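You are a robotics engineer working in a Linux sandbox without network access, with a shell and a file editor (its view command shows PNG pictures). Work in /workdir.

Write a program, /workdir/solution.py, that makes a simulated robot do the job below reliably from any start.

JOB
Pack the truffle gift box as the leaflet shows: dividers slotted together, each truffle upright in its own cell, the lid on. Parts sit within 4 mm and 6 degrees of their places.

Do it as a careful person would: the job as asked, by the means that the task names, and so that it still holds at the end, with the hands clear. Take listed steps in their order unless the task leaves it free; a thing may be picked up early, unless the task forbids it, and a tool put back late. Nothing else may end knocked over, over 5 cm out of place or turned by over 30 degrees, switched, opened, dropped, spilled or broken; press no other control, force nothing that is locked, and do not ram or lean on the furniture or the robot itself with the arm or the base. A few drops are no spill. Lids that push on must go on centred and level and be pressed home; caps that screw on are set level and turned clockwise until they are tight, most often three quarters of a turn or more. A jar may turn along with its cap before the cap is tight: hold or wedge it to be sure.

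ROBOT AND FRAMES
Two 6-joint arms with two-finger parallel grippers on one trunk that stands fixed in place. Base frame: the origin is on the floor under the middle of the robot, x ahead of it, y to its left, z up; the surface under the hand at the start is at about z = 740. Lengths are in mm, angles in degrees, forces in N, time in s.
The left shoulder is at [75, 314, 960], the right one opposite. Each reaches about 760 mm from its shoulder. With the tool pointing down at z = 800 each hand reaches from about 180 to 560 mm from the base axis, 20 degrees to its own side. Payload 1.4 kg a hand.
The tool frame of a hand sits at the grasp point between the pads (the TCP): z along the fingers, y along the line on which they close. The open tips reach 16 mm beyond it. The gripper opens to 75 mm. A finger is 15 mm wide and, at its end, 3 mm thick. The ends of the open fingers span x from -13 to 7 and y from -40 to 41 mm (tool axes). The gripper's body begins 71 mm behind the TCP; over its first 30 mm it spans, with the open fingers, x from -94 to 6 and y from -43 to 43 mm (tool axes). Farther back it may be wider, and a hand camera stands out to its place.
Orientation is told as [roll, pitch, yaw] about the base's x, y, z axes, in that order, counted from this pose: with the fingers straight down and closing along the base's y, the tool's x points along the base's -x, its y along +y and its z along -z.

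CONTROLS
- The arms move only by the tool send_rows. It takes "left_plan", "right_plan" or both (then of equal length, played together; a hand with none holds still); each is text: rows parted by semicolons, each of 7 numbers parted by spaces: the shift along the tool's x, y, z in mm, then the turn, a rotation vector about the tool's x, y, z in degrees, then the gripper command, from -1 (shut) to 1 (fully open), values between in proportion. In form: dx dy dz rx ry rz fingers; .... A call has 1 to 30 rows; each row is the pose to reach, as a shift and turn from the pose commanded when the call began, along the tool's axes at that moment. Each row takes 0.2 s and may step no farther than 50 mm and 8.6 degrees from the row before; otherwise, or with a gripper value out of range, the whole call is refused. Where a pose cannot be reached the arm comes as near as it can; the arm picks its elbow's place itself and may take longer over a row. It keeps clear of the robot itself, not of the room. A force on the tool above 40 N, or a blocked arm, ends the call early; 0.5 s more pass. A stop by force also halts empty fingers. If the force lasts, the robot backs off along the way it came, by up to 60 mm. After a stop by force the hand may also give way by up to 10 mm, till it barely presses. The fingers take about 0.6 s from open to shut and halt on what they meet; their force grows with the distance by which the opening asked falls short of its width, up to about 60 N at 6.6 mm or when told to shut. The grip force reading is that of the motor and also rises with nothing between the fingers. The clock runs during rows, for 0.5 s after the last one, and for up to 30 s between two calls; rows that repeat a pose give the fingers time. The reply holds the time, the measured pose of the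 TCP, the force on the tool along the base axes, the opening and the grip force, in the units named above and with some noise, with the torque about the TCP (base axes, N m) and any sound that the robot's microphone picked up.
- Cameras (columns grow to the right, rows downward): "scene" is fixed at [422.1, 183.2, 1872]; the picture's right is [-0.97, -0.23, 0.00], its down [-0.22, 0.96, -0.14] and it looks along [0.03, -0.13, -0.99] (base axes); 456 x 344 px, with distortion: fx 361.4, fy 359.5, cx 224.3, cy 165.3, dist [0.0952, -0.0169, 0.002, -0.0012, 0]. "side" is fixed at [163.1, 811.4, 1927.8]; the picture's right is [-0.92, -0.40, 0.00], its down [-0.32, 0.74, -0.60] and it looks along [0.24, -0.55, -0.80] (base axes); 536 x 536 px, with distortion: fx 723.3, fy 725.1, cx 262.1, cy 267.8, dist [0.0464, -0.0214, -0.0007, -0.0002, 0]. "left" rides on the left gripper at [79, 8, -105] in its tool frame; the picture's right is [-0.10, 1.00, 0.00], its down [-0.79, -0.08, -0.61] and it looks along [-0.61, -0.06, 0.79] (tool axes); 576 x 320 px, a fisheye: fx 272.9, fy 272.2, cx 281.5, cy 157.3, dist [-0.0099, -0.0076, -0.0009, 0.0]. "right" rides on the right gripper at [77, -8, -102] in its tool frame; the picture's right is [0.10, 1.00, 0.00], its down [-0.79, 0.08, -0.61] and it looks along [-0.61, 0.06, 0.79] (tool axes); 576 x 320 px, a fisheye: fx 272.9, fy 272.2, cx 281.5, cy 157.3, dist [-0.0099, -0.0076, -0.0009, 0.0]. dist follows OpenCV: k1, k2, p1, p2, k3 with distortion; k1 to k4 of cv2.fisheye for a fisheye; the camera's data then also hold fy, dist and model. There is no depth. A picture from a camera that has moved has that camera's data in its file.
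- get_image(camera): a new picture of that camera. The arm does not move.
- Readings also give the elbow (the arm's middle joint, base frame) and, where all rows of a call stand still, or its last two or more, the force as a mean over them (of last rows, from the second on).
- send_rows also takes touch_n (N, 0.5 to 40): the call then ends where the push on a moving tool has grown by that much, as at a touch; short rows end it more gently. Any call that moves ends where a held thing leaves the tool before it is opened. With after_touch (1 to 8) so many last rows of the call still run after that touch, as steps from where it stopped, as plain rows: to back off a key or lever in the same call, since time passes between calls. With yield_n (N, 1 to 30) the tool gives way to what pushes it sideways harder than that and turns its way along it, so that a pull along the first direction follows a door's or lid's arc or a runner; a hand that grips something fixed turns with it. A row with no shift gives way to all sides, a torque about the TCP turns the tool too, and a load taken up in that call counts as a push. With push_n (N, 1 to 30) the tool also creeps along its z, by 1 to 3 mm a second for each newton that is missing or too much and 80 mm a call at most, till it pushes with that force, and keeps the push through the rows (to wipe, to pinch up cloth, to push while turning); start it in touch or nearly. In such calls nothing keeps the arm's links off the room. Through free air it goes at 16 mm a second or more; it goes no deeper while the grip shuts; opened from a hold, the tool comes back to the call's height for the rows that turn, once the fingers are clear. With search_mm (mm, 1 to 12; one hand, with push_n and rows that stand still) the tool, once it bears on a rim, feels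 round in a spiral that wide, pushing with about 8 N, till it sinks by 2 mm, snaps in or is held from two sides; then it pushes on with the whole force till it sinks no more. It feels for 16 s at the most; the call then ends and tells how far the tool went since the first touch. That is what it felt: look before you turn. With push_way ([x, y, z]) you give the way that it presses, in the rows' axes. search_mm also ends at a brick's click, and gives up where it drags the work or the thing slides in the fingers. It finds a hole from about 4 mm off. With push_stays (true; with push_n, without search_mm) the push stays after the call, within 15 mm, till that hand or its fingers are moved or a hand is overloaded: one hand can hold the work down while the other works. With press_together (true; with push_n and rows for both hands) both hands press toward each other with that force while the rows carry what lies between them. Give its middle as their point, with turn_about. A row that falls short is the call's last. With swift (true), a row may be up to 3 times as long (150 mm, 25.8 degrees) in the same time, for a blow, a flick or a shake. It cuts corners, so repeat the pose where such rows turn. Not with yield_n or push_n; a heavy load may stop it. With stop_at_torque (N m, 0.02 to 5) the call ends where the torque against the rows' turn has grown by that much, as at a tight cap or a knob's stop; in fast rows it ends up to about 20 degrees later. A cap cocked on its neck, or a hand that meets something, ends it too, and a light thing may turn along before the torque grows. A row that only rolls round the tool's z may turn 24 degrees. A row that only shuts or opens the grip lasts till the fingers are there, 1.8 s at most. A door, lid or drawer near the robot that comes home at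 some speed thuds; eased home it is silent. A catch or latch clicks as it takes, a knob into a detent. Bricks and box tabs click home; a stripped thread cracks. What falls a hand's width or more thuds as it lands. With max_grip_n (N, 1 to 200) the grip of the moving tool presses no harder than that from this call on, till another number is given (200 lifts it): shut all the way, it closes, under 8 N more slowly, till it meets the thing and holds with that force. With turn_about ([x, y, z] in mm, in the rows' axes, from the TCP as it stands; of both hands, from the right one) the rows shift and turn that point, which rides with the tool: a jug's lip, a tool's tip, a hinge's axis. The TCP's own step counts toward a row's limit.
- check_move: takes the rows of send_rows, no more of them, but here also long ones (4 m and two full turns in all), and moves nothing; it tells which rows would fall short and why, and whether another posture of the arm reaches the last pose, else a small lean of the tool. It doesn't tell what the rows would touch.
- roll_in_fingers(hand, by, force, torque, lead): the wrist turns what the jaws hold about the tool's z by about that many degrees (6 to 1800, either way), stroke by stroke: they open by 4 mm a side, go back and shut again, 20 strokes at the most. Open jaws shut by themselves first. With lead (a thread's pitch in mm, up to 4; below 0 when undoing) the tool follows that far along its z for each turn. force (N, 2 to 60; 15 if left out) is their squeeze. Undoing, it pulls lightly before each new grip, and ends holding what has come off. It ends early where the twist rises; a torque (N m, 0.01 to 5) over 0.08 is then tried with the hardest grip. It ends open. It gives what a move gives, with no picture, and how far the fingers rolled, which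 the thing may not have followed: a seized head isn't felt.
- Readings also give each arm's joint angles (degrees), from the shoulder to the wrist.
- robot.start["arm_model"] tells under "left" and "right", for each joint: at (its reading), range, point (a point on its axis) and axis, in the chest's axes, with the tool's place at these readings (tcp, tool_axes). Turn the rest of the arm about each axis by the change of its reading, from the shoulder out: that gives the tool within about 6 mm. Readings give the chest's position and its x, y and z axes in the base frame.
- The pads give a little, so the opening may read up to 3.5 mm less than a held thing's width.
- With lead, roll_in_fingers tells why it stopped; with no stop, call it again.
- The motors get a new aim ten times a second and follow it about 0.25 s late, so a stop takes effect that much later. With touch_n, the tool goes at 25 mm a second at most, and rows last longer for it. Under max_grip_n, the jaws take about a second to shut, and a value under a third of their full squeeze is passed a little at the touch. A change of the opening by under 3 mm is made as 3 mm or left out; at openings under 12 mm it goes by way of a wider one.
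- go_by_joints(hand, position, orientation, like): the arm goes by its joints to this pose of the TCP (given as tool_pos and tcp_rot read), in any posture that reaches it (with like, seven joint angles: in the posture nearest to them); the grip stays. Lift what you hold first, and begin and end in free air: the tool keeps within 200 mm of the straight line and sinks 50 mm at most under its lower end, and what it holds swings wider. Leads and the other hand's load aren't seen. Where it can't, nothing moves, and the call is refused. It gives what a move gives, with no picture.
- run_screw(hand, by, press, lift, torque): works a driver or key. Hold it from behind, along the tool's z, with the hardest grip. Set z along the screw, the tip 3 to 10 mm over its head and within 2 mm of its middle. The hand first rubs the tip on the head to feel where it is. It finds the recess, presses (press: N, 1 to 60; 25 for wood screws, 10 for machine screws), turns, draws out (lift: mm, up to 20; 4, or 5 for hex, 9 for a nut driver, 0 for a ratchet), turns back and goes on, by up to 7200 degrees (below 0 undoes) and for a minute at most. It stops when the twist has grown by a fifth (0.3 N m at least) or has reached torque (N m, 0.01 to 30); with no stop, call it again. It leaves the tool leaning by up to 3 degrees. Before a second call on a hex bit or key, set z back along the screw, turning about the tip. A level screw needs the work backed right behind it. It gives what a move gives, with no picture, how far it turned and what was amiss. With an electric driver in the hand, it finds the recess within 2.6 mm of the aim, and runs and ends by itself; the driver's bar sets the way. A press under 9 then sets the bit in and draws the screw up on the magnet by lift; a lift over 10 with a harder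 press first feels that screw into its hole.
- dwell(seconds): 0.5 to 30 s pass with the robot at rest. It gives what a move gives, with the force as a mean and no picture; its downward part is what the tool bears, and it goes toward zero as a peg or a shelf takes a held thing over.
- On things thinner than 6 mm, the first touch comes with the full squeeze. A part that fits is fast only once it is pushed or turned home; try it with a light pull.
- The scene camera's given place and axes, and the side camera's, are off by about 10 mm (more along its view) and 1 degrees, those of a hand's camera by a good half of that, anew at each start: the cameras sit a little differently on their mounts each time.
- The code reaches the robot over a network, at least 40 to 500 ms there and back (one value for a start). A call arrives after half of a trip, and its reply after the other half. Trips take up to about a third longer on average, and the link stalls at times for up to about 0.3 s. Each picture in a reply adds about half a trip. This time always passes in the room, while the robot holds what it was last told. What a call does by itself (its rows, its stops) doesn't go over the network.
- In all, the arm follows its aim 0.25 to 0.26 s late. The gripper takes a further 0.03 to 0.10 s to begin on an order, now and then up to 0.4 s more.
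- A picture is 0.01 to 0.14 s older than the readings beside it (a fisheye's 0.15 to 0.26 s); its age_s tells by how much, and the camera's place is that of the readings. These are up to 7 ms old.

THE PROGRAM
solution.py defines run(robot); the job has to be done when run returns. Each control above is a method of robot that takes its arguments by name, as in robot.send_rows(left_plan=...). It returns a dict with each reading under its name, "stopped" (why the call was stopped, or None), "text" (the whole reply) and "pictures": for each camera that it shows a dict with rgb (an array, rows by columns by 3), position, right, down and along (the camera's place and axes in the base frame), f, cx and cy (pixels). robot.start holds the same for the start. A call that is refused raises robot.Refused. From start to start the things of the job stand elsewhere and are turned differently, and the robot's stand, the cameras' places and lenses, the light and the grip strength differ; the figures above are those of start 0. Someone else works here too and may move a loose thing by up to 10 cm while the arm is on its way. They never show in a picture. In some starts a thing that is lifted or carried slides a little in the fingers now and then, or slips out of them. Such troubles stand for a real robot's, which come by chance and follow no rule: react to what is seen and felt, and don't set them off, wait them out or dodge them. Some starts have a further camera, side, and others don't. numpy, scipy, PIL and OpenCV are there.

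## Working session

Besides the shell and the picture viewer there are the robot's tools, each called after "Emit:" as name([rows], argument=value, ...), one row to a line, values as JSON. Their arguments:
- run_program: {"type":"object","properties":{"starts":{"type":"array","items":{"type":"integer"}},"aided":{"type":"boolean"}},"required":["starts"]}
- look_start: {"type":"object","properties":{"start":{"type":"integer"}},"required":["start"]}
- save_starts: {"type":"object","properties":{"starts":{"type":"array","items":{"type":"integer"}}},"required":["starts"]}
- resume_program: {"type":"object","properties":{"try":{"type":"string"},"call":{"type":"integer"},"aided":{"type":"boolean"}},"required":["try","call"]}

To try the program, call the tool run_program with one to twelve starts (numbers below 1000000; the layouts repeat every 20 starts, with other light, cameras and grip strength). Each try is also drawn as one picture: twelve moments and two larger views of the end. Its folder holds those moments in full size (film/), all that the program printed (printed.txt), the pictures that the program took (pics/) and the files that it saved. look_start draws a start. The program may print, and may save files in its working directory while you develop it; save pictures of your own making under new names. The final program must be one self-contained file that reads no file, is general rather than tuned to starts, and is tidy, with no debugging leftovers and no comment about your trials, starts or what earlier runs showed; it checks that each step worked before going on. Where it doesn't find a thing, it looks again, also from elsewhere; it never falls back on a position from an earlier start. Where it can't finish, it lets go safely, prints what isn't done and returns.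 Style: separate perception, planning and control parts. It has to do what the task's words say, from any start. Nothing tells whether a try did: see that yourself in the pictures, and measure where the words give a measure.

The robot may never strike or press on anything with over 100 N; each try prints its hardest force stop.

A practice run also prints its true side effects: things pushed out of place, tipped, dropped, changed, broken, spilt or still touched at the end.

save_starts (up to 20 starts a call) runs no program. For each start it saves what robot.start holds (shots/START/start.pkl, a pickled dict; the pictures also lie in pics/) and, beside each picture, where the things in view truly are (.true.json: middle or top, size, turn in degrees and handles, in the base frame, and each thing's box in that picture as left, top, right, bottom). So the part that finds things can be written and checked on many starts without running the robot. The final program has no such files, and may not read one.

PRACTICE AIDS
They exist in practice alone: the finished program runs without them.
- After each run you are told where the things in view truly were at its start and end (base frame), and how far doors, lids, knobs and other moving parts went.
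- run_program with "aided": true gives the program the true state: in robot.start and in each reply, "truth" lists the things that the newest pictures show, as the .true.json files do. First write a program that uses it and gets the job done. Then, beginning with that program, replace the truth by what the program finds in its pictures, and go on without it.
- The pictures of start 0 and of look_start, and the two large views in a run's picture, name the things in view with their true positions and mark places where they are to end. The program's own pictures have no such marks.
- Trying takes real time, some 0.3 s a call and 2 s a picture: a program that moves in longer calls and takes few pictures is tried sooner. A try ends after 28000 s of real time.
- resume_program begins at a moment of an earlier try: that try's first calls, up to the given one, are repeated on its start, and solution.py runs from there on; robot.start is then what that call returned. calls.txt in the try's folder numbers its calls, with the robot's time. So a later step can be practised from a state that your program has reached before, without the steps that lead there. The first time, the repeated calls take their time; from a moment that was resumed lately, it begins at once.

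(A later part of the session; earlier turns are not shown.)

```bash
cd /workdir && cat src/40_find.py && echo ------------- && cat src/45_eye.py
```

```text
SURE = 0.55   # the quality from which on a tray or the lid is surely what a fixed camera shows

def apart(a, b):
    return np.linalg.norm(a[:2, 3] - b[:2, 3])


def sweep(view, shape, places, count):
    """The level poses at these places where the shape's outline agrees best with the picture."""
    back, yaws, scores = inverse(view.pose), np.arange(-90, 90, 7.5), []
    for yaw in yaws:
        edges = visible_edges([(shape, np.eye(4))], apply(inverse(flat_pose(*places.mean(0), yaw)), view.pose[:3, 3]))
        edges = edges[::max(1, len(edges) // 70)]
        T = back @ pose(places, rot([0, 0, yaw]))
        at, normals = view.outline(apply(T, edges.points), rotate(T, edges.tangents))
        scores.append(view.edge_response(at, normals, edges.signed, 4).mean(-1))
    scores, found = np.array(scores), []
    for _ in range(count):
        i, k = np.unravel_index(scores.argmax(), scores.shape)
        found.append(flat_pose(*places[k], yaws[i]))
        near = np.linalg.norm(places - places[k], axis=1) < 25
        scores[np.ix_(np.abs(wrap(yaws - yaws[i], 180)) < 20, near)] = -1
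    return found


def find_from_afar(view, shape, places, count):
    """Likely poses of a large thing in a fixed camera's picture, as (quality, pose), the best first."""
    view = view.suited_to(shape)
    back, found = inverse(view.pose), []
    for guess in sweep(view, shape, places, count):
        edges = visible_edges([(shape, np.eye(4))], apply(inverse(guess), view.pose[:3, 3]))
        fit = Fit([(view, edges, lambda x: back @ guess @ planar(x) @ pose(x[..., 3:] * (0, 0, 1)))], (8, 8, 5, 10))
        fit.refine((4, 3, 2, 1.5))
        found.append((fit.quality, guess @ planar(fit.x)))
    return sorted(found, key=lambda item: -item[0])


def overview(view):
    """Such lists for the left and the right tray, the lid and the box."""
    table = np.stack(np.meshgrid(np.arange(280, 760, 12.0), np.arange(-540, 541, 12.0), [TABLE_Z]), -1).reshape(-1, 3)
    found = {"left tray": find_from_afar(view, TRAY, table[table[:, 1] > 110], 10),
             "right tray": find_from_afar(view, TRAY, table[table[:, 1] < -110], 10),
             "lid": find_from_afar(view, LID, table + TRAY_SIZE[2] * UP, 16)}
    for quality, T in (candidates[0] for candidates in found.values()):
        if quality > SURE:
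            table = table[np.linalg.norm(table[:, :2] - T[:2, 3], axis=1) > 150]
    return {**found, "box": find_from_afar(view, BOX, table, 16)}
-------------


class Thing:
    """A loose part; place is its pose on the site where it stands, held that in the tool frame."""

    def __init__(self, kind, shape, place):
        self.kind, self.shape, self.place = kind, shape, place
        self.held = self.source = None


class Site:
    """A tray, the box or the lid, with the things that stand on or in it."""

    def __init__(self, name, shape):
        self.name, self.shape, self.things = name, shape, []
        self.pose = self.last_seen = self.home = None
        self.surveys, self.earlier = 0, []   # how often it was surveyed, and the truffles listed before the last time

    def take_hint(self, found):
        """Takes a rough new pose, unless it only confirms the old one or lies farther off than anything gets pushed."""
        if self.pose is None:
            self.pose = found
        elif self.shape is not LID and self.last_seen is not None and apart(self.last_seen, found) > 160:
            return
        elif apart(self.pose, found) > 25 or abs(wrap(heading(self.pose) - heading(found), 180)) > 6:
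            self.pose = facing(found, heading(self.pose))

    def distance(self, thing):
        """How far ahead of the robot the thing stands."""
        return (self.pose @ thing.place)[0, 3]

    def parts(self, without=None):
        return [(thing.shape, thing.place) for thing in self.things if thing is not without]

    @property
    def truffles(self):
        return [thing for thing in self.things if isinstance(thing.shape, Truffle)]

    def hides(self, points, eye, without=None):
        return np.any([shape.hides(apply(inverse(T), points), apply(inverse(T), eye))
                       for shape, T in [(self.shape, np.eye(4))] + self.parts(without)], 0)

    def sights(self, view, eye, placer, others):
        """The edges by which the site is found. Loose cards only hide others: their places are less sure."""
        parts, sights = [(self.shape, np.eye(4))] + self.parts(), []
        for channel in {view.suited_to(shape): None for shape, _ in parts if not isinstance(shape, Divider)}:
            own = [part for part in parts if view.suited_to(part[0]) is channel]
            rest = [part for part in parts if view.suited_to(part[0]) is not channel]
            sights.append((channel, visible_edges(own, eye, rest + list(others)), placer))
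        return sights

    def align(self, view):
        """Corrects the view's pose by all that is listed on the site."""
        back = inverse(view.pose)
        sights = self.sights(view, view.pose[:3, 3], lambda x: back @ twist(x), [])
        fit = Fit(sights, (3, 3, 2.5, 0.5, 0.5, 1), slack=1.75).search(draws=1000)
        note("align", fit.support, fit.x)
        view.pose = inverse(back @ twist(fit.x))

    def fit(self, thing, views, spread=(2, 2, 1)):
        """Fits the thing's place to the views; returns how much of its outline they confirm.

        The spread is (along, across, turn). A card may also lean; its top is what counts.
        """
        others = self.parts(thing) + [(self.shape, np.eye(4))]
        top, free = shift(z=CARD_HEIGHT - 4), np.eye(6)[[0, 1, 5, 3]]
        spread = np.array([*spread, 2.0]) * ((1, 1, 0.001, 0.001) if isinstance(thing.shape, Truffle) else 1)

        def placed(x):
            return thing.place @ top @ twist(x @ free) @ inverse(top)

        def prepared(x):
            T = placed(x)
            sights = [(view.suited_to(thing.shape),
                       visible_edges([(thing.shape, T)], view.pose[:3, 3], others).moved(inverse(T)),
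                       lambda x, back=inverse(view.pose): back @ placed(x)) for view in views]
            return Fit(sights, spread, x, slack=1.3)

        fit = prepared(np.zeros(4))
        fit = fit.search(draws=600, finalists=3) if max(spread) > 2 else fit.refine((4, 3))
        fit = prepared(fit.x).refine((3, 2))
        note("fit", thing.kind, fit.support, fit.x, fit=fit if len(views) == 1 else None)
        if fit.support > 0.4:
            thing.place = thing.place @ planar(fit.x)
        return fit.support


# How far a look may correct (the site's shift, its turn, the hand's height, its lean).
NEAR, FAR, UNKNOWN = (4, 1.5, 2.5, 0.7), (35, 10, 4, 1), (18, 4, 5, 3.5)


class Eye:
    """The camera on one hand. What it sees of a site also corrects that hand's height and lean."""

    def __init__(self, robot, arm):
        self.robot, self.arm = robot, arm
        first = View(robot.start["pictures"][arm.hand])
        self.mount = self.told_mount = inverse(arm.read_pose) @ first.pose
        self.grey = first.grey

    def picture(self):
        view = View(self.robot.get_image(camera=self.arm.hand)["pictures"][self.arm.hand])
        self.arm.read_pose = view.pose @ inverse(self.told_mount)
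        return view

    def fit_mount(self, shots):
        """Finds how the camera sits from pictures of the fingers, (view, opening) each."""
        back = inverse(self.mount)
        fit = Fit([(view, finger_edges(opening), lambda x: twist(x) @ back) for view, opening in shots],
                  (4, 4, 8, 0.6, 0.6, 0.6)).search()
        note("mount", self.arm.hand, fit.support, fit.x)
        if fit.support > 0.7:
            self.mount = inverse(twist(fit.x) @ back)
        return fit.support > 0.7

    def view(self):
        """A picture with the gripper left out, posed in the tool frame."""
        view = self.picture()
        for hull in hand_hulls(self.arm.opening):
            view.hide(apply(inverse(self.mount), hull), 3)
        view.pose = self.mount
        return view

    def look(self, site, spreads=(NEAR, FAR), covers=(), keep=True, least=0.42):
        """Takes a picture and finds the site in it; returns the view, posed in the site's frame, or None.

        covers lists what else hides a part of the site, as (shape, pose in the site's frame).
        A hand that presses on something is bent: then don't keep the corrections.
        """
        view = self.view()
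        hand, back, start, load = self.arm.pose, inverse(self.mount), site.pose, self.arm.load

        def change(x):
            return x[..., 3:] @ np.eye(6)[[2, 3, 4]]

        def placer(x):
            return back @ inverse(displaced(hand, change(x))) @ start @ planar(x)

        def prepared(x, spread):
            camera = inverse(placer(x))
            others = list(covers) + ([(load.shape, camera @ back @ load.held)] if load else [])
            return Fit(site.sights(view, camera[:3, 3], placer, others), np.array(spread)[[0, 0, 1, 2, 3, 3]],
                       x, slack=1.75 if site.shape is TRAY else 1.0)

        best = None
        for spread in spreads:
            x = prepared(np.zeros(6), spread).search(draws=int(np.clip(250 * spread[0], 800, 9000))).x
            fit = prepared(x, spread).refine((3, 2))
            if best is None or fit.support > best.support + 0.03:
                best = fit
            if best.support > 0.7 and np.all(np.abs(best.x) < 2.2 * best.spread):
                break
        note("locate", self.arm.hand, site.name, best.support, best.x, fit=best)
        if best.support < least and site.shape is not AIR:
            return None
        view.pose, view.grey = inverse(placer(best.x)), self.grey
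        if keep:
            site.pose = site.last_seen = start @ planar(best.x)
            self.arm.correct(change(best.x))
        return view

    def hand_in(self, view):
        """The tool's pose in the frame that the view is posed in."""
        return view.pose @ inverse(self.mount)

    def in_hand(self, view, shape, guess, *spreads):
        """The pose of the held thing in the tool frame, or None if it isn't there."""
        start = inverse(self.mount) @ guess
        edges = visible_edges([(shape, np.eye(4))], inverse(start)[:3, 3])
        best = None
        for spread in spreads:
            fit = Fit([(view, edges, lambda x: start @ twist(x))], spread).search(draws=500 * spread[0], finalists=12)
            if best is None or fit.support > best.support + 0.05:
                best = fit
            if best.support > 0.75:
                break
        note("in_hand", best.support, best.x, fit=best)
        return guess @ twist(best.x) if best.support > 0.45 else None

    def card_in_hand(self, view, shape, guess):
        """The same for a card, which shows edge on: where its gold ends tells how it lies lengthwise."""
        offsets, width = np.arange(-16, 20, 0.25), 12
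        line = apply(inverse(self.mount) @ guess, np.outer(offsets - shape.half, (1, 0, 0)))
        at = view.pixels(line)
        gold = np.convolve(view.golden.colours(at)[:, 0] - DULL, np.ones(width) / width, "same")
        rise = (np.roll(gold, -width // 2) - np.roll(gold, width // 2)) * view.shows(at)
        end = width + rise[width:-width].argmax()
        note("card", offsets[end], rise[end], np.median(gold[end:]))
        level = np.median(gold[end:])
        if level < 15:
            return None
        return guess @ shift(offsets[end]) if rise[end] > 0.55 * level else guess

    def learn(self, site, sightings):
        """Fits the arm's errors to sightings of the site: (pose read, the site's pose in the tool frame) each."""
        arm, start = self.arm, site.pose

        def misfit(x):
            arm.set_errors(x[:3], x[3:6])
            hands = [arm.true_pose(read) for read, _ in sightings]
            seen = [start @ planar(x[6:]) @ inverse(relative) for _, relative in sightings]
            drift = np.mean([hand[:3, 3] - read[:3, 3] for hand, (read, _) in zip(hands, sightings)], 0)
            return np.concatenate([difference(a, b) / (1, 1, 1.5, 0.3, 0.3, 0.3) for a, b in zip(hands, seen)]
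                                  + [x[:3] / 4, drift / (1, 1, 10)])

        x = least_squares(misfit, np.zeros(9), x_scale=(1, 1, 1, 3, 3, 3, 3, 3, 1), ftol=1e-4).x
        worst = np.abs(misfit(x)).max()
        note("learn", arm.hand, x, float(worst))
        site.pose = start @ planar(x[6:])
        return worst < 4
```

```bash
cd /workdir && cat src/80_job.py && cat old/src_101/40_find.py
```

```text
class Packer:
    """The job, step by step. A step that runs into trouble is begun again after a fresh look round."""

    TRIES = 7

    def __init__(self, robot):
        self.robot = robot
        self.left, self.right = self.arms = [Arm(robot, hand) for hand in ("left", "right")]
        self.box, self.lid = Site("box", BOX), Site("lid", LID)
        self.trays = {arm: Site(arm.hand + " tray", TRAY) for arm in self.arms}
        self.box_at_hand = self.troubled = False
        self.taken = None   # for the card under way: its arm, itself, and what else stood on its tray
        self.reopenings = 0
        self.steps = self.plan()

    def plan(self):
        """The steps, as (name, function, its arguments)."""
        return ([("wake the %s arm" % arm.hand, wake, arm) for arm in (self.right, self.left)]
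                + [("find the box, the lid and the trays", self.take_overview)]
                + [("calibrate the %s arm" % arm.hand, self.calibrate, arm) for arm in self.arms]
                + [("place a " + kind, self.place_card, kind, place) for kind, place in DIVIDERS]
                + [("place a %s truffle" % kind, self.place_truffle, kind, place) for kind, place in TRUFFLES]
                + [("push the %s tray back" % arm.hand, self.tidy, arm) for arm in self.arms]
                + self.plan_closing())

    def plan_closing(self):
        return [("check the truffles", self.inspect), ("match the arms", self.match), ("put the lid on", self.close_box),
                ("check the truffles under the lid", self.inspect_closed)]

    def work(self):
        """Goes through the steps, and returns the names of those that aren't done."""
        undone = []
        while self.steps:
            checkpoint(self)
            name, step, *arguments = self.steps[0]
            if not any(self.attempt(name, step, arguments) for _ in range(self.TRIES)):
                if self.carrier or step not in (self.tidy, self.inspect, self.match):
                    break
                undone.append(name)
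            self.steps.pop(0)
        return undone + [name for name, *_ in self.steps]

    def attempt(self, name, step, arguments):
        try:
            if self.troubled:
                self.recover()
            step(*arguments)
            self.troubled = False
        except Trouble as trouble:
            print("Trouble (%s): %s" % (name, trouble))
            note("TROUBLE", name, trouble)
            self.troubled = True
        return not self.troubled

    @property
    def carrier(self):
        """The arm that holds something, if any."""
        return next((arm for arm in self.arms if arm.load), None)

    def use(self, arm):
        """Gives the work space to this arm."""
        for other in self.arms:
            if other is not arm:
                other.park()
        return arm

    def recover(self):
        """Clears the hands, and forgets what may have changed."""
        for arm in self.arms:
            if not arm.load and arm.closed:
                arm.fingers(arm.opening + 4 if arm.opening > 16 else 16)
            if not arm.load:
                arm.forget(self.trays[arm], self.box)
            arm.park()
            if arm.load:
                check_load(arm, arm.eye.view())
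            self.trays[arm].things = []
        self.box_at_hand = False
        self.take_overview()

    def take_overview(self):
        """Finds the sites with the fixed cameras."""
        for arm in self.arms:
            arm.park()
        sites = {"box": self.box, "lid": self.lid, "left": self.trays[self.left], "right": self.trays[self.right]}
        for camera in ("scene", "side", "scene"):
            if sites and camera in self.robot.start["pictures"]:
                for name, found in overview(View(self.robot.get_image(camera=camera)["pictures"][camera])).items():
                    if found is not None and name in sites:
                        sites.pop(name).take_hint(found)
        for site in sites.values():
            if site.pose is None:
                raise Trouble("can't find the " + site.name)

    def bring_box(self):
        """Makes sure that the box stands at the work place."""
        for _ in range(4):
            if self.box_at_hand:
                return
            arm = self.use(self.right if self.left.load else self.left)
            find(arm, self.box)
            self.box_at_hand = at_work_place(self.box, 32, 14)
            if not self.box_at_hand:
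                fetch_box(arm, self.box)
        raise Trouble("the box doesn't come along")

    def calibrate(self, arm):
        self.bring_box()
        calibrate(self.use(arm), self.box)

    def choose(self, kind):
        """The nearest loose part of this kind, and the arm that has it on its tray. A lying truffle's kind is unsure."""
        def choices(unsure=()):
            return [(arm, thing) for arm, tray in self.trays.items() for thing in tray.things
                    if thing.kind == kind or thing.shape in unsure]

        for arm in sorted(self.arms, key=lambda arm: len(self.trays[arm].things)):
            if not choices():
                survey(self.use(arm), self.trays[arm], self.box, self.lid)
        options = choices() or choices(TOPPLED if kind in FLAVOURS else ())
        if not options:
            raise Trouble("can't find a " + kind)
        return min(options, key=lambda choice: self.trays[choice[0]].distance(choice[1]))

    def packed(self, kind, place):
        upright = [thing for thing in self.box.things if thing.kind == kind and thing.shape not in TOPPLED]
        return next((thing for thing in upright if np.linalg.norm((thing.place - place)[:3, 3]) < 12), None)

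    def rescue(self, arm, site, truffle):
        tray = self.trays[arm]
        rescue(self.use(arm), site, truffle, tray, [self.box, self.lid, *self.trays.values()])
        survey(arm, tray, self.box, self.lid)

    def gather_strays(self):
        """Takes stock of the box, and brings truffles that have gone astray in or near it to a tray."""
        arm = self.use(self.left)
        for _ in range(4):
            survey_box(self.box, look_into(arm, self.box, ROUND_BOX), self.trays.values())
            packed = [self.packed(kind, place) for kind, place in TRUFFLES]
            strays = [truffle for truffle in self.box.truffles if truffle not in packed]
            note("strays", tell(self.box), len(strays))
            if not strays:
                return
            if not self.trays[arm].things:
                survey(arm, self.trays[arm], self.box, self.lid)
            self.rescue(arm, self.box, max(strays, key=lambda truffle: truffle.place[2, 3]))

    def ready_truffle(self, kind):
        """Like choose. A truffle that lies, or stands where the hand has no room, is looked at again and then set right."""
        for looks in range(5):
            arm, truffle = self.choose(kind)
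            if is_ready(arm, self.trays[arm], truffle, self.box):
                return arm, truffle
            if looks:
                self.rescue(arm, self.trays[arm], truffle)
            else:
                survey(self.use(arm), self.trays[arm], self.box, self.lid)
        raise Trouble("can't stand a %s up" % kind)

    def pick_card(self, kind):
        """Takes up the card that was taken last, if it has gone astray, and otherwise the next one from its tray."""
        if self.taken and self.taken[1].source:
            arm, _, left_on_tray = self.taken
            self.trays[arm].things = left_on_tray
            site, card = seek_card(self.use(arm), self.trays[arm], self.box, kind)
            if abs(lean_of(card.place)) > STEEPEST:
                take_lying_card(arm, site, card, self.trays[arm], self.box)
            else:
                take_card(arm, site, card)
        else:
            arm, card = self.choose(kind)
            self.taken = arm, card, [thing for thing in self.trays[arm].things if thing is not card]
            pull_tray(self.use(arm), self.trays[arm], card)
            take_card(arm, self.trays[arm], card)

    def place_card(self, kind, place):
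        """Brings a divider from its tray to its place in the box, unless it is there."""
        self.bring_box()
        if self.troubled and not self.carrier and not self.packed(kind, place):
            find_seated(self.box, look_into(self.use(self.left), self.box), kind, place)
        if not self.packed(kind, place):
            if not self.carrier:
                self.pick_card(kind)
            if isinstance(self.carrier.load.shape, Dropped):
                hand_over(*sorted(self.arms, key=lambda arm: arm.load is None), self.box)
            set_card(self.use(self.carrier), self.box, facing_on(self.box, place, -45 * self.carrier.side))
        self.taken = None

    def place_truffle(self, kind, place):
        """The same for a truffle."""
        if self.carrier and self.carrier.load.kind != kind:
            put_back(self.carrier)
        self.bring_box()
        if self.troubled and not self.carrier and not self.packed(kind, place):
            self.gather_strays()
        if not self.packed(kind, place):
            arm, truffle = (self.carrier, self.carrier.load) if self.carrier else self.ready_truffle(kind)
            place = facing_on(self.box, place, -45 * arm.side)
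            if not self.use(arm).load:
                take_truffle(arm, self.trays[arm], truffle, place)
            set_truffle(arm, self.box, place)

    def tidy(self, arm):
        tray = self.trays[arm]
        if tray.home is not None:
            return_tray(self.use(arm), tray)

    def inspect(self):
        """Looks at all truffles once more, and sets right those that are missing or off their places."""
        for _ in range(4):
            for kind, place in TRUFFLES:
                self.place_truffle(kind, place)
            views = look_into(self.use(self.left), self.box)
            for _, place in TRUFFLES:
                check_cell(self.box, views, place)
            parts = [(self.packed(kind, place), place) for kind, place in TRUFFLES]
            note("inspect", *["%+.1f,%+.1f" % tuple(t.place[:2, 3] - p[:2, 3]) if t else None for t, p in parts])
            if not all(truffle for truffle, _ in parts):
                raise Trouble("a truffle is missing from its cell")
            askew = [(truffle, place) for truffle, place in parts if apart(truffle.place, place) > TOLERANCE]
            if not askew:
                return
            for truffle, cell in askew:
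                centre_truffle(self.left, self.box, truffle, cell)
        raise Trouble("a truffle stays off its place")

    def match(self):
        self.bring_box()
        self.right.attend(self.lid)   # so that the lid's site keeps the corrections as they are now
        watch_box(self.left, self.box)
        match_arms(self.right, self.left, self.box)

    @property
    def lid_is_over_box(self):
        return apart(self.lid.pose, self.box.last_seen) < BOX_SIZE[1]

    def close_box(self):
        arm, watcher = self.right, self.left
        if not arm.load:
            if self.lid_is_over_box:
                self.box.pose, self.lid.pose = self.box.last_seen, at_height(self.lid.pose, TABLE_Z + WINDOW)
                watch_box(watcher, self.box)
                if is_closed(watcher, self.box):
                    return
            find(self.use(arm), self.lid)
            take_lid(arm, self.lid)
        self.bring_box()
        watch_box(watcher, self.box)
        see_box(watcher, self.box)
        set_lid(arm, watcher, self.box)

    def inspect_closed(self):
        """The box may have had a jolt while the lid went on: then it is opened, and the last steps are done anew."""
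        if jolted_truffles(self.use(self.left), self.box):
            if self.reopenings == 2:
                raise Trouble("a truffle stays off its place")
            print("Truffles have shifted under the lid.")
            self.reopenings += 1
            self.lid.pose = self.box.pose @ lid_seat(self.box)
            self.steps += [("take the lid off again", self.open_box)] + self.plan_closing()

    def open_box(self):
        """Takes the lid back to where it lay, unless it slips off elsewhere."""
        arm = self.use(self.right)
        if not arm.load and self.lid_is_over_box:
            on_box = Site("lid", LID)   # a site of its own, since the arm's errors differ there
            on_box.pose, on_box.home = at_height(self.lid.pose, lid_seat(self.box)[2, 3] + TABLE_Z), self.lid.home
            arm.attend(self.box)
            find(arm, on_box)
            take_lid(arm, on_box)
        if arm.load:
            self.lid.pose, arm.load.source = self.lid.home, self.lid
            put_back(arm)

    def withdraw(self):
        for arm in sorted(self.arms, key=lambda arm: arm.load is not None):
            with suppress(Trouble):
                if arm.load:
                    put_back(arm)
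            with suppress(Trouble):
                arm.let_go(max(arm.opening + 3, 16) if arm.closed else arm.asked_opening)
                arm.park()


def run(robot):
    packer = Packer(robot)
    undone = packer.work()
    packer.withdraw()
    for name in undone:
        print("Not done:", name)


def sweep(view, shape, z, xs, ys, yaws, count):
    """The level poses on a grid where the shape's outline agrees best with the picture."""
    back = inverse(view.pose)
    edges = visible_edges([(shape, np.eye(4))], np.array([0.3, 0.2, view.pose[2, 3] - z]))
    edges = edges[::max(1, len(edges) // 70)]
    places = np.stack(np.meshgrid(xs, ys, [z]), -1).reshape(-1, 3)
    scores = []
    for yaw in yaws:
        T = back @ pose(places, rot([0, 0, yaw]))
        at, normals = view.outline(apply(T, edges.points), rotate(T, edges.tangents))
        scores.append(view.edge_response(at, normals, edges.signed, 4).mean(-1))
    scores, found = np.array(scores), []
    for _ in range(count):
        i, k = np.unravel_index(scores.argmax(), scores.shape)
        found.append(flat_pose(*places[k], yaws[i]))
        near = np.linalg.norm(places - places[k], axis=1) < 25
        scores[np.ix_(np.abs(wrap(yaws - yaws[i], 180)) < 20, near)] = -1
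    return found


def find_from_afar(view, shape, z):
    """Likely poses of a large thing in a fixed camera's picture, as (quality, pose), the best first."""
    view = view.suited_to(shape)
    back, found = inverse(view.pose), []
    for guess in sweep(view, shape, z, np.arange(280, 760, 12.0), np.arange(-540, 541, 12.0), np.arange(-90, 90, 7.5), 16):
        edges = visible_edges([(shape, np.eye(4))], apply(inverse(guess), view.pose[:3, 3]))
        fit = Fit([(view, edges, lambda x: back @ guess @ planar(x) @ pose(x[..., 3:] * (0, 0, 1)))], (8, 8, 5, 10))
        fit.refine((4, 3, 2, 1.5))
        found.append((fit.quality, guess @ planar(fit.x)))
    return sorted(found, key=lambda item: -item[0])


def apart(a, b):
    return np.linalg.norm(a[:2, 3] - b[:2, 3])


def overview(view):
    """The poses of the box, the lid and the left and right tray; None for what doesn't show."""
    def best(candidates, least, allowed):
        return next((T for quality, T in candidates if quality > least and allowed(T)), None)

    trays = find_from_afar(view, TRAY, TABLE_Z)
    lid = best(find_from_afar(view, LID, TABLE_Z + TRAY_SIZE[2]), 0.55, lambda T: True)
    found = {"left": best(trays, 0.55, lambda T: T[1, 3] > 100),
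             "right": best(trays, 0.55, lambda T: T[1, 3] < -100), "lid": lid}
    found["box"] = best(find_from_afar(view, BOX, TABLE_Z), 0.22,
                        lambda T: all(other is None or apart(T, other) > 130 for other in found.values()))
    return found
```

```bash
cd /workdir && cat src/70_skills.py | sed -n 1,330p
```

```text
def wake(arm):
    """Parks the arm and finds how its camera sits."""
    with suppress(Trouble):
        arm.swing_to(parking_pose(arm.side))
    for yaw in (0, -25, 25):
        arm.move(parking_pose(arm.side) @ turn(z=yaw * arm.side))
        shots = []
        for opening in (20, 45, Arm.OPEN):
            arm.fingers(opening)
            shots.append((arm.eye.picture(), arm.opening))
        if arm.eye.fit_mount(shots):
            break


def find(arm, site):
    """Looks for the box or the lid where it is thought to be and where it last was, from one side after the other."""
    arm.attend(site)
    guesses = [site.pose] + [T for T in [site.last_seen] if T is not None and apart(T, site.pose) > 40]
    for ahead, aside, height, yaw in ((-80, 0, 110, 0), (-110, 50, 160, -20), (-110, -50, 160, 20)):
        for site.pose in (T for T in guesses if T[1, 3] * arm.side > -170):
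            arm.move(viewpoint(arm, site.pose, ahead, aside, height, yaw, 20), opening=Arm.OPEN)
            if arm.eye.look(site, (UNKNOWN, FAR), least=0.55):
                return
    raise Trouble("can't find the " + site.name)


def hover_over(arm, site, plan_grip, heights, opening):
    """Comes down over a site, looking at each height, and plans anew if it has been shifted. Returns the grip."""
    for _ in range(4):
        grip = plan_grip()
        for height in heights:
            arm.move(shift(z=height) @ site.pose @ grip, opening=opening)
            arm.see(site)
            if apart(arm.pose, site.pose @ grip) > 15:
                break
        else:
            return grip
    raise Trouble("the looks at the %s don't agree" % site.name)


def fetch_box(arm, box):
    """Draws the box to the work place by an end wall."""
    end = inverse(box.pose) @ facing(box.pose, 90 * arm.side)
    depth, opening = (9, 14) if box.things else (12, 30)
    grip = hover_over(arm, box, lambda: end @ wall_grip(arm, box.pose @ end, depth), (45, 18), opening)
    arm.move(box.pose @ grip, step=15, touching=True)
    arm.fingers(2.5, rest=4)
    box.pose = flat_pose(*WORK_PLACE, TABLE_Z, 90 * arm.side) @ inverse(end)
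    arm.move(shift(z=1) @ box.pose @ grip, step=15, touching=True)
    arm.fingers(min(opening, 20))
    arm.move(shift(z=50) @ arm.pose)


def calibrate(arm, box):
    """Learns the arm's errors by looking at the box from three sides."""
    sightings = []
    arm.attend(box)
    for ahead, aside, height, yaw in ((-60, 0, 110, 0), (-20, 55, 90, -35), (-20, -55, 90, 35)):
        arm.move(viewpoint(arm, box.pose, ahead, aside, height, yaw), opening=Arm.OPEN)
        arm.see(box, *((NEAR, UNKNOWN) if sightings else (UNKNOWN, FAR)))
        sightings.append((arm.read_pose, inverse(arm.pose) @ box.pose))
        if not arm.eye.learn(box, sightings):
            arm.set_errors(np.zeros(3), np.zeros(3))
            raise Trouble("the looks at the box don't agree")


def look_round(arm, site, stances, spot=np.eye(4)):
    """Views of a spot in the site's frame, posed in that frame."""
    views = []
    arm.attend(site)
    for ahead, aside, height, yaw in stances:
        arm.move(viewpoint(arm, site.pose @ spot, ahead, aside, height + spot[2, 3], yaw), opening=Arm.OPEN)
        view = arm.eye.look(site, [(*spread, 1.5, 0.4) for spread in ((4, 1) if views else (18, 2.5), (35, 6))])
        views += [view] if view else []
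    if not views:
        raise Trouble("can't find the " + site.name)
    return views


def next_stances(tray):
    tray.surveys += 1
    return ROUND_TRAY + SURVEY_SHIFTS[(tray.surveys - 1) % len(SURVEY_SHIFTS)]


def survey(arm, tray, box, lid):
    """Finds the dividers and the truffles on the tray and next to it."""
    tray.earlier, tray.things = tray.truffles or tray.earlier, []
    views = look_round(arm, tray, next_stances(tray))
    survey_tray(tray, views, box, lid)
    arm.eye.grey = views[0].grey
    note("survey", tell(tray))


def seek_card(arm, tray, box, kind):
    """Finds a card that was lost on its way from the tray to the box; returns it and the site that it is near."""
    for site, stances in ((tray, next_stances(tray)), (box, ROUND_BOX)):
        middle = spot_card(site, without_cards(look_round(arm, site, stances), site, (tray, box)))
        if middle is not None:
            views = without_cards(look_round(arm, site, ROUND_CARD, middle), site, (tray, box))
            card = find_dropped(views, kind, middle, parts_of((tray, box), site.pose))
            if card:
                note("sought", (site.pose @ card.place @ shift(z=11))[:3, 3], heading(site.pose @ card.place), float(lean_of(card.place)), truth(kind, site.pose @ card.place))
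                return site, card
    raise Trouble("can't find the lost " + kind)


def aim_at(arm, site, thing, grip, heights, opening):
    """Comes down over a thing, looking at each height; grip is the tool's pose in the thing's frame."""
    arm.attend(site)
    for height in heights:
        for _ in range(3):
            arm.move(shift(z=height) @ site.pose @ thing.place @ grip, opening=opening)
            if site.fit(thing, [arm.see(site, NEAR)], (4, 3, 1)) < 0.45:
                raise Trouble("lost sight of the " + thing.kind)
            if apart(arm.pose, site.pose @ thing.place @ grip) < 3 + height / 8:
                break


def pull_tray(arm, tray, wanted):
    """Draws the tray near by a divider, till the hand can take all of them upright."""
    def reach_with(card, way, spare):
        return arm.reaches(shift(-way, 0, 60) @ tray.pose @ card.place @ card_pinch(card.shape), spare)

    def hook(height):
        above = shift(z=height) @ tray.pose @ cards[0].place
        return inverse(above) @ least_lean(arm, lambda roll: card_grip(above, depth=11, roll=roll * arm.side))

    cards = sorted((thing for thing in tray.things if isinstance(thing.shape, Divider)), key=tray.distance)
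    for card in cards:
        card.place = facing_on(tray, card.place, -45 * arm.side)
    if reach_with(wanted, 0, 8):
        return
    way = next((way for way in range(0, 200, 10) if reach_with(cards[-1], way, 22)), None)
    if way is None:
        raise Trouble("can't reach the " + wanted.kind)
    for height in (70, 25):
        aim_at(arm, tray, cards[0], hook(height), (height,), 18)
    start = tray.pose @ cards[0].place
    hooked = start @ hook(0)
    tray.home = tray.pose if tray.home is None else tray.home
    arm.move(hooked, step=15)
    # The wrist bends under the pull and would lift the card, so the path sinks.
    end = card_grip(shift(-way - 35, -8 * arm.side) @ start, depth=20)
    arm.move(shift(-30, 0, -8) @ hooked, end, step=10, touching=True)
    slack = shift(6) @ card_grip(flat_pose(*arm.pose[:2, 3], start[2, 3], heading(start)), depth=18)
    arm.move(slack, step=10, touching=True)
    tray.pose = shift(*(arm.pose[:2, 3] - start[:2, 3]) + (3, 0)) @ tray.pose
    arm.rise(45)
    arm.see(tray, (8, 3, 2, 0.5))
    note("pulled", tray.pose[:3, 3], heading(tray.pose), truth("long"))


def return_tray(arm, tray):
    """Pushes the tray back to where it stood, with a fingertip on each side of its near edge's middle."""
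    arm.attend(tray)
    for _ in range(4):
        arm.move(viewpoint(arm, tray.pose, -125, 0, 130), opening=Arm.OPEN)
        arm.see(tray, (10, 4, 1.5, 0.4))
        note("pushed", tray.pose[:3, 3], heading(tray.pose), tray.home[:3, 3], heading(tray.home))
        if apart(tray.pose, tray.home) < 30:
            return
        edge = (-TRAY_SIZE[0], 0, 2)
        start, end = facing(tray.pose, 0) @ tips_at(edge), facing(tray.home, 0) @ tips_at(edge, pitch=10)
        arm.move(shift(-14, 0, 70) @ start, shift(-14, 0, 20) @ start)
        arm.move(shift(-14) @ start, shift(15) @ start, shift(25) @ end, step=10, touching=True)
        tray.pose = shift(*(arm.pose[:2, 3] - start[:2, 3])) @ tray.pose
        arm.move(shift(-20) @ arm.pose, shift(-20, 0, 70) @ arm.pose)
    raise Trouble("the %s doesn't slide back" % tray.name)


def see_box(arm, box, **options):
    """The two arms' errors differ, so this allows more than the box is fetched to."""
    view = arm.see(box, **options)
    if not at_work_place(box, 70, 22):
        raise Trouble("the box has moved")
    return view


def offset(arm, box, place, **options):
    """Looks how far the load is from a place in the box, along that place's axes."""
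    miss = untwist(inverse(place) @ arm.eye.hand_in(see_box(arm, box, **options)) @ arm.load.held)
    note("offset", miss, truth("box"), truth(arm.load.kind, box.pose @ place))
    return miss


def check_grip(arm):
    """A thick load has gone if the fingers shut; a pinched one if the grip stays slack, also one step narrower."""
    load = arm.load
    for remedy in (arm.move, arm.nudge):
        if arm.pinching and arm.grip_force < SLACK:
            remedy()
    gone = arm.grip_force < SLACK if arm.pinching else arm.opening < 16
    arm.load = None if gone else load
    if gone:
        raise Trouble("the %s isn't in the fingers" % load.kind)


def check_load(arm, view):
    """Finds whether the load is still in the fingers, and how it lies there now."""
    load = arm.load
    if load.shape in UPRIGHT.values():
        held = arm.eye.card_in_hand(view, load.shape, load.held)
        if held is None:
            arm.load = None
            raise Trouble("the %s isn't in the fingers" % load.kind)
    else:
        check_grip(arm)
        held = arm.eye.in_hand(view, TRUFFLE, load.held, (2, 0.3, 2, 0.01, 0.01, 0.01)) if load.shape is TRUFFLE else None
    load.held = load.held if held is None else held


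def put_back(arm):
    """Sets the load down where it was taken from."""
    site = arm.load.source
    arm.attend(site)
    down = arm.carrying_to(site.pose @ arm.load.place)
    arm.move(at_height(arm.pose, TABLE_Z + 110), at_height(down, TABLE_Z + 110), touching=True)
    arm.move(down, step=10, touching=True)
    arm.let_go(arm.opening + 8)
    arm.rise(60, step=15)


def straddle_card(arm, site, card):
    """Sets the fingers astride a card's top. If it leans, they lean part of the way, and their closing does the rest."""
    card.place = facing_on(site, card.place, -45 * arm.side)
    roll = pinch_roll(arm, card.shape, site.pose @ card.place)
    grip = card_pinch(card.shape, roll)
    aim_at(arm, site, card, grip, (45, 14), 14 + 0.4 * abs(roll))
    arm.settle(site.pose @ card.place @ grip, within=1.2)
    error = untwist(inverse(site.pose @ card.place) @ arm.pose @ inverse(grip))
    card.held = inverse(twist(error * IN_PLANE) @ card_pinch(card.shape))


def take_card(arm, site, card):
    straddle_card(arm, site, card)
    arm.grip(site, card, 30)
    arm.rise(12, step=4, rest=0, touching=True)
    arm.rise(60)


def take_lying_card(arm, site, card, tray, box):
    """Lifts a card by its edges, so lightly that it doesn't buckle. If the fingers don't get down, they try elsewhere."""
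    if card.place[2, 1] * arm.side < 0:
        card.place = card.place @ turn(z=180)
    blocked = []
    while True:
        grip, opening = edge_pinch(arm, site, card, box, parts_of((tray, box)), blocked)
        hover_over(arm, site, lambda: card.place @ grip, (50, 18), opening)
        arm.move(site.pose @ card.place @ grip, step=5, touching=True)
        short = max(arm.pose[2, 3] - arm.goal[2, 3], 0)
        if short < 6:
            break
        blocked.append(grip)
        arm.rise(50)
    arm.rise(short, touching=True)
    card.shape, card.held = Dropped(card.shape), inverse(grip)
    arm.grip(site, card, 4)
    arm.rise(12, step=4, rest=0, touching=True)
    arm.rise(58, step=15)
    check_grip(arm)


def hand_over(giver, taker, box):
    """Turns a card that is held by its edges upright, and passes it to the other hand, which takes it by its faces."""
    giver.attend(box)
    grip = inverse(giver.load.held)
    giver.move(meeting_place(giver, box, 90, 160) @ grip, meeting_pose(giver, box, grip), step=20)
    check_grip(giver)
    air = Site("air", AIR)
    air.pose = shift(z=TABLE_Z)
    middle = inverse(air.pose) @ giver.pose @ giver.load.held @ shift(z=CARD_HEIGHT / 2)
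    taker.attend(box)
    card = find_dropped(look_round(taker, air, ROUND_CARD, middle), giver.load.kind, middle, [])
    note("meet", (air.pose @ middle)[:3, 3], card and ((air.pose @ card.place @ shift(z=11))[:3, 3], heading(card.place), float(lean_of(card.place))), truth(giver.load.kind, middle))
    if not card or abs(lean_of(card.place)) > STEEPEST:
        raise Trouble("lost sight of the " + giver.load.kind)
    straddle_card(taker, air, card)
    with suppress(Trouble):   # the card may turn out of the giver's light grip, which is told as a loss
        taker.shut(30)
    taker.grip(air, card, 30)
    card.source, card.place = giver.load.source, giver.load.place
    giver.let_go(ASTRIDE)
    giver.move(giver.goal @ shift(z=-50), step=15)
    taker.rise(25)
    giver.park()


def carry_over(arm, box, place):
    """Brings the load to a place over the box, also if the box has been shifted; returns the view from there."""
    arm.attend(box)
    for _ in range(3):
        arm.move(arm.carrying_to(box.pose @ place))
        view = see_box(arm, box)
        if apart(arm.pose, arm.carrying_to(box.pose @ place)) < 8:
            return view
    raise Trouble("the looks at the box don't agree")


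def level_card(arm, box, rest, press):
    """Stands the card on something flat, so that it turns level in a light grip."""
    card = arm.load
    check_load(arm, carry_over(arm, box, at_height(rest, CLEAR)))
    arm.move(arm.carrying_to(box.pose @ at_height(rest, WINDOW + 12)), step=10, rest=0, touching=True, max_grip_n=5)
    eased = arm.grip_force < 15   # if the jaws keep their grip, the card can't give way, so it lands slowly
    arm.move(arm.carrying_to(box.pose @ shift(z=-press) @ rest), step=10 if eased else 3, touching=True)
    believed = arm.eye.hand_in(see_box(arm, box, keep=False)) @ card.held
    slip = untwist(inverse(believed) @ flat_pose(*believed[:2, 3], rest[2, 3], heading(believed)))
    note("level", slip, truth(card.kind, box.pose @ rest))
    if slip[2] < -8:
        raise Trouble("the %s doesn't get down into the box" % card.kind)
    card.held = card.held @ twist(slip * IN_PLANE)
    arm.fingers(0, rest=2, max_grip_n=60)
    arm.move(arm.carrying_to(box.pose @ at_height(rest, WINDOW + 2)), step=10)
    see_box(arm, box)


def skew(card, miss):
    """How far the card's worse end is off its line."""
    return abs(miss[1]) + card.shape.half * abs(np.radians(miss[5]))


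def line_up_card(arm, box, hover):
    """Turns the card straight between the walls, which centre it lengthwise, and brings it over its slots.

    Each correction ends on the way down, so that the joints' friction acts as it will in the slots.
    Returns False if the card has come to rest on something.
    """
    card, goal = arm.load, arm.carrying_to(box.pose @ hover)
```

```bash
cd /workdir && cat src/70_skills.py | sed -n 330,640p
```

```text
    card, goal = arm.load, arm.carrying_to(box.pose @ hover)
    arm.move(shift(z=2) @ goal, step=7, rest=0, touching=True)
    for _ in range(5):
        arm.move(shift(z=6) @ goal, goal, step=7, touching=True)
        miss = offset(arm, box, hover)
        if miss[2] > 2 and arm.force[2] > 6:
            return False
        card.held = card.held @ shift(np.clip(miss[0], -1, 1) - miss[0])
        if skew(card, miss) < 1.0 and miss[2] < 2:
            break
        goal = arm.steered_to(arm.carrying_to(box.pose @ hover))
    return True


def regrip_card(arm, box, place, height):
    """Takes a new hold of a card that stands in its slots, this far above its place. It may drop meanwhile."""
    grip = card_pinch(arm.load.shape)
    arm.move(shift(z=1) @ arm.pose, touching=True)
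    arm.fingers(12)
    arm.settle(box.pose @ shift(z=height / 3) @ place @ grip, within=1.5, tries=2)
    arm.shut(30)
    arm.load.held = inverse(grip)


def slot_card(arm, box, place):
    """Lowers the card and tells whether it is home. It is pushed only lightly, since it wedges in the box if it tilts.

    If it has slid in the fingers, these may be what keeps it from going home.
    """
    card = arm.load
    arm.sink(HOVER - BOX_WALL + 9)
    miss = offset(arm, box, place, keep=False)
    if 2 < miss[2] < 8:
        arm.rise(-miss[2] - 2, step=3, touching=True)
        miss = offset(arm, box, place, keep=False)
    if skew(card, miss) > 3.5:
        return False
    if 3 <= miss[2] < CARD_HEIGHT - 3.5 and np.linalg.norm((card_pinch(card.shape) @ card.held)[:3, 3]) > 5:
        regrip_card(arm, box, place, miss[2])
    return miss[2] < 3


def set_card(arm, box, place):
    card = arm.load
    for press, aside in ((10, 0), (6, 0), (6, -1), (6, 1), (6, -2), (6, 2)):
        level_card(arm, box, card_rest(card.shape, place), press)
        hover = at_height(place, HOVER) @ shift(y=aside)
        if line_up_card(arm, box, hover) and slot_card(arm, box, place):
            break
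        arm.move(*(arm.carrying_to(box.pose @ at_height(hover, z)) for z in (WINDOW, CLEAR)), step=8, touching=True)
    else:
        raise Trouble("the %s doesn't go home" % card.kind)
    arm.let_go(16)
    arm.rise(50)
    if not find_seated(box, look_into(arm, box), card.kind, place):
        raise Trouble("the %s isn't in its slots" % card.kind)


def take_truffle(arm, tray, truffle, cell):
    grip = truffle_grip(cell)
    truffle.place = inverse(tray.pose) @ facing_arm(arm, tray.pose @ truffle.place)
    aim_at(arm, tray, truffle, grip, (30,), AROUND)
    for _ in range(3):
        arm.move(tray.pose @ truffle.place @ grip, step=10)
        view = arm.see(tray, NEAR)
        if tray.fit(truffle, [view]) < 0.45:
            raise Trouble("lost sight of the " + truffle.kind)
        miss = difference(inverse(truffle.place) @ arm.eye.hand_in(view), grip)
        note("reach", miss)
        if np.all(np.abs(miss[:3]) < (2.0, 2.5, 1.3)):
            break
    else:
        if np.any(np.abs(miss[:3]) > 4):
            raise Trouble("can't get at the " + truffle.kind)
    truffle.held = centred(inverse(arm.eye.hand_in(view)) @ truffle.place, Truffle.CENTRE)
    arm.grip(tray, truffle)
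    arm.rise(60, step=15, rest=0, touching=True)
    check_grip(arm)


def steer(arm, box, tool, within, tries):
    """Works the tool to a pose in the box's frame, by sight."""
    for _ in range(tries):
        miss = difference(arm.eye.hand_in(see_box(arm, box)), tool)
        note("steer", miss)
        if np.hypot(*miss[:2]) < within and -2.5 < miss[2] < 1.3:
            break
        if arm.force[2] > 6:
            raise Trouble("the %s hand doesn't get into the cell" % arm.hand)
        arm.move(arm.steered_to(box.pose @ tool), step=5, touching=True)


def enter_cell(arm, box, tool):
    """Lowers the tool to a pose in the box's frame, with a stop above the dividers."""
    arm.settle(box.pose @ shift(z=12) @ tool, within=1.5, tries=2)
    steer(arm, box, shift(z=12) @ tool, 2.0, 2)
    arm.move(arm.steered_to(box.pose @ tool), step=6, touching=True)
    steer(arm, box, tool, 1.1, 3)


def set_truffle(arm, box, place):
    """Stands the truffle in its cell. The fingers narrow on their way out, so that they can't take the dividers along."""
    truffle = arm.load
    check_load(arm, carry_over(arm, box, shift(z=48) @ place))
    enter_cell(arm, box, place @ shift(*RELEASE) @ inverse(truffle.held))
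    check_grip(arm)
    arm.let_go(IN_CELL)
    truffle.place = place
    box.things.append(truffle)
    arm.rise(13, step=5, touching=True)
    arm.fingers(IN_CELL - 5, rest=2)
    arm.rise(32, step=16)
    view = see_box(arm, box)
    if box.fit(truffle, [view], (3, 3, 1)) < 0.55 or not flavour(box, [view], truffle):
        check_cell(box, look_into(arm, box), place)
    if truffle not in box.things:
        raise Trouble("the %s isn't in its cell" % truffle.kind)
    note("placed", untwist(inverse(place) @ truffle.place)[:2], 1.2, truth("box"), truth(truffle.kind, box.pose @ place))


def centre_truffle(arm, box, truffle, cell):
    tool, opening = centring_pinch(arm, box, truffle, cell)
    arm.attend(box)
    arm.move(at_height(arm.goal, max(arm.goal[2, 3], TABLE_Z + 80)), box.pose @ shift(z=40) @ tool, opening=IN_CELL)
    see_box(arm, box)
    enter_cell(arm, box, tool)
    with suppress(Trouble):   # the fingers may ride over its top, which is told as a loss
        arm.fingers(opening, rest=5, max_grip_n=GENTLE)
    arm.fingers(opening + 7)
    arm.rise(40, step=10)
    box.fit(truffle, [see_box(arm, box)], (3, 3, 1))
    note("centred", truffle.place[:2, 3] - cell[:2, 3], truth(truffle.kind, box.pose @ cell))


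def look_into(arm, box, viewpoints=INTO_CELLS):
    views = []
    arm.attend(box)
    for stance in viewpoints:
        arm.move(viewpoint(arm, box.pose, *stance), opening=Arm.OPEN)
        views.append(see_box(arm, box))
    return views


def take_stray(arm, site, truffle, grip):
    """Takes a truffle from wherever it lies. The hand goes by the truffle alone, since the site may be out of view."""
    spot = Site(truffle.kind, truffle.shape)
    spot.pose = site.pose @ truffle.place
    covers = [(shape, inverse(spot.pose) @ T) for shape, T in obstacles([site], spot.pose)]
    arm.attend(site)
    arm.attend(spot)
    arm.move(at_height(arm.goal, max(arm.goal[2, 3], TABLE_Z + 110)), shift(z=75) @ spot.pose @ grip, opening=AROUND - 3)
    for height, spread in ((45, 8), (22, 4), (0, 3)):
        arm.settle(shift(z=height) @ spot.pose @ grip, within=1.5, tries=2)
        arm.see(spot, (spread, 0.001, 1.5, 0.001), covers=covers)
    arm.settle(spot.pose @ grip, within=1.2, tries=2)
    note("stray", spot.pose[:3, 3], truth("truffle", spot.pose))
    arm.grip(site, truffle)
    arm.rise(60, step=15, rest=0, touching=True)


def take_out(arm, box, truffle, cell):
    """Takes a truffle from a cell, where there is room for the fingers only once it is in the middle."""
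    if apart(truffle.place, cell) > 2:
        centre_truffle(arm, box, truffle, cell)
    tool = cell @ truffle_grip(cell)
    arm.attend(box)
    arm.move(at_height(arm.goal, max(arm.goal[2, 3], TABLE_Z + 80)), box.pose @ shift(z=45) @ tool)
    arm.fingers(AROUND, max_grip_n=200)
    arm.fingers(PINCH + STEP - (1 if truffle.shape is TRUFFLE else 0))   # one step short of a hold; a lying one is wider
    see_box(arm, box)
    enter_cell(arm, box, shift(z=RELEASE[2]) @ tool)
    arm.sink(6)
    note("out", difference(arm.eye.hand_in(see_box(arm, box, keep=False)), tool), arm.force, truth("truffle", box.pose @ cell))
    arm.grip(box, truffle)
    arm.rise(15, step=4, rest=0, touching=True)
    arm.rise(45, step=15, rest=0, touching=True)


def rescue(arm, site, truffle, tray, sites):
    """Stands a stray truffle on a free spot of the tray, as nearly upright as one grip allows."""
    parts = obstacles(sites, site.pose @ truffle.place)
    cell = next((place for _, place in TRUFFLES if site.shape is BOX and in_cell(truffle, place)), None)
    if cell is None:
        grip, last_grip = righting_grips(arm, site.pose @ truffle.place, truffle.shape.axis, parts)
    else:
        cell = facing_on(site, cell, -45 * arm.side)
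        last_grip = truffle_grip(cell)
    spot = free_spot(arm, tray, last_grip, parts)
    if cell is None:
        take_stray(arm, site, truffle, grip)
    else:
        take_out(arm, site, truffle, cell)
    truffle.kind, truffle.source, truffle.place, truffle.held = "stray truffle", tray, shift(z=1) @ spot, inverse(last_grip)
    check_grip(arm)
    put_back(arm)
    tray.things.append(truffle)
    note("rescued", truth("truffle", tray.pose @ spot))


def take_lid(arm, site):
    site.pose = facing(site.pose, 90)
    site.home = site.pose if site.home is None else site.home
    arm.attend(site)
    grip = hover_over(arm, site, lambda: knob_grip(arm, (site.pose, site.home)), (35,), 48)
    arm.move(shift(z=20) @ site.pose @ grip)
    arm.settle(site.pose @ grip, within=1.5)
    hand = arm.eye.hand_in(arm.see(site, NEAR, keep=False))
    note("knob", difference(hand, grip))
    lid = Thing("lid", LID, np.eye(4))
    lid.held = centred(inverse(hand), (0, 0, KNOB_FOOT))
    arm.grip(site, lid, 45)
    arm.rise(24, step=6, rest=0, touching=True)
    arm.move(shift(-130, 0, 78) @ arm.goal, step=15)
    check_grip(arm)


def watch_box(arm, box):
    arm.park()
    arm.attend(box)
    arm.move(watching_pose(arm, box), opening=Arm.OPEN)


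def match_arms(arm, watcher, box):
    """Corrects the arm so that it reckons the box to be where the watching arm does."""
    arm.attend(box)
    arm.move(at_height(arm.goal, max(arm.goal[2, 3], TABLE_Z + 105)), lidding_pose(box), opening=Arm.OPEN)
    hand = arm.eye.hand_in(see_box(arm, box))
    see_box(watcher, box)
    note("match", difference(box.pose @ hand, arm.pose))
    arm.correct(difference(box.pose @ hand, arm.pose))


def see_lid(watcher, box, guess, spread=(2, 2, 2, 1, 1, 1)):
    """The lid's pose in the box's frame."""
    view = watcher.see(box, (2, 0.7, 0.3, 0.1), covers=[(LID, guess)], least=0.3)
    hand = watcher.eye.hand_in(view)
    seen = watcher.eye.in_hand(view, LID, inverse(hand) @ guess, spread, (14, 14, 5, 2, 2, 2))
    if seen is None:
        raise Trouble("lost sight of the lid")
    note("lid", untwist(hand @ seen), truth("box"), truth("lid"))
    return hand @ seen


def is_seated(lid, seat):
    miss = untwist(inverse(seat) @ lid)
    return np.hypot(*miss[:2]) < 3.5 and miss[2] < 2.8 and np.hypot(*miss[3:5]) < 1.3 and abs(miss[5]) < 2.5


def is_closed(watcher, box):
    with suppress(Trouble):
        return is_seated(see_lid(watcher, box, lid_seat(box)), lid_seat(box))
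    return False


def set_lid(arm, watcher, box):
    """Puts the lid on and presses it home, guided by the other hand's camera."""
    def moved(lid, goal, spread=(2, 2, 2, 1, 1, 1), touching=False):
        before = arm.pose
        if touching:
            arm.move(goal, step=3, touching=True)
        else:
            arm.settle(goal, within=0.5)
        check_grip(arm)
        return see_lid(watcher, box, inverse(box.pose) @ arm.pose @ inverse(before) @ box.pose @ lid, spread)

    seat = lid_seat(box)
    arm.attend(box)
    arm.move(*(arm.carrying_to(box.pose @ shift(z=z) @ seat) for z in (75, 25)), step=25)
    check_grip(arm)
    lid = see_lid(watcher, box, shift(z=25) @ seat, (5, 5, 5, 3, 3, 3))
    for aside in ((0, 0), (0, 1), (-1, 0), (1, -1), (0, -1), (1, 0)):
        above = seat @ shift(*aside, LID_SKIRT + 4) @ shift(*LID_LEAD)
        for _ in range(4):
            lid = moved(lid, box.pose @ above @ inverse(box.pose @ lid) @ arm.pose)
            miss = untwist(inverse(above) @ lid)
            if np.abs(miss[:2]).max() + 1.5 * abs(miss[5]) < 0.8:
                break
        lid = moved(lid, shift(z=-LID_SKIRT - 8 - miss[2]) @ arm.goal, (2, 2, 3, 2, 2, 1), touching=True)
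        if is_seated(lid, seat):
            break
        lid = moved(lid, shift(z=LID_SKIRT + 10) @ arm.goal, (2, 2, 3, 2, 2, 1), touching=True)
    else:
        raise Trouble("the lid doesn't go on")
    arm.rise(-10, step=3, touching=True)
    arm.rise(11, touching=True)
    arm.let_go(48)
    arm.rise(70, step=15)
    if not is_closed(watcher, box):
        raise Trouble("the lid didn't stay on")


def jolted_truffles(arm, box):
    """Looks through the lid's panes, and returns the truffles that are off their places."""
    lid = Thing("lid", LID_FRAME, lid_seat(box))
    box.things.append(lid)
    try:
        views = look_into(arm, box)
        seen = [truffle for truffle in box.truffles if box.fit(truffle, views, (3, 3, 1)) > 0.55]
    finally:
        box.things.remove(lid)
    note("through", *["%+.1f,%+.1f" % tuple(t.place[:2, 3] - min((p for _, p in TRUFFLES), key=lambda p: apart(p, t.place))[:2, 3]) for t in seen])
    return [truffle for truffle in seen if min(apart(truffle.place, place) for _, place in TRUFFLES) > JOLTED]
```

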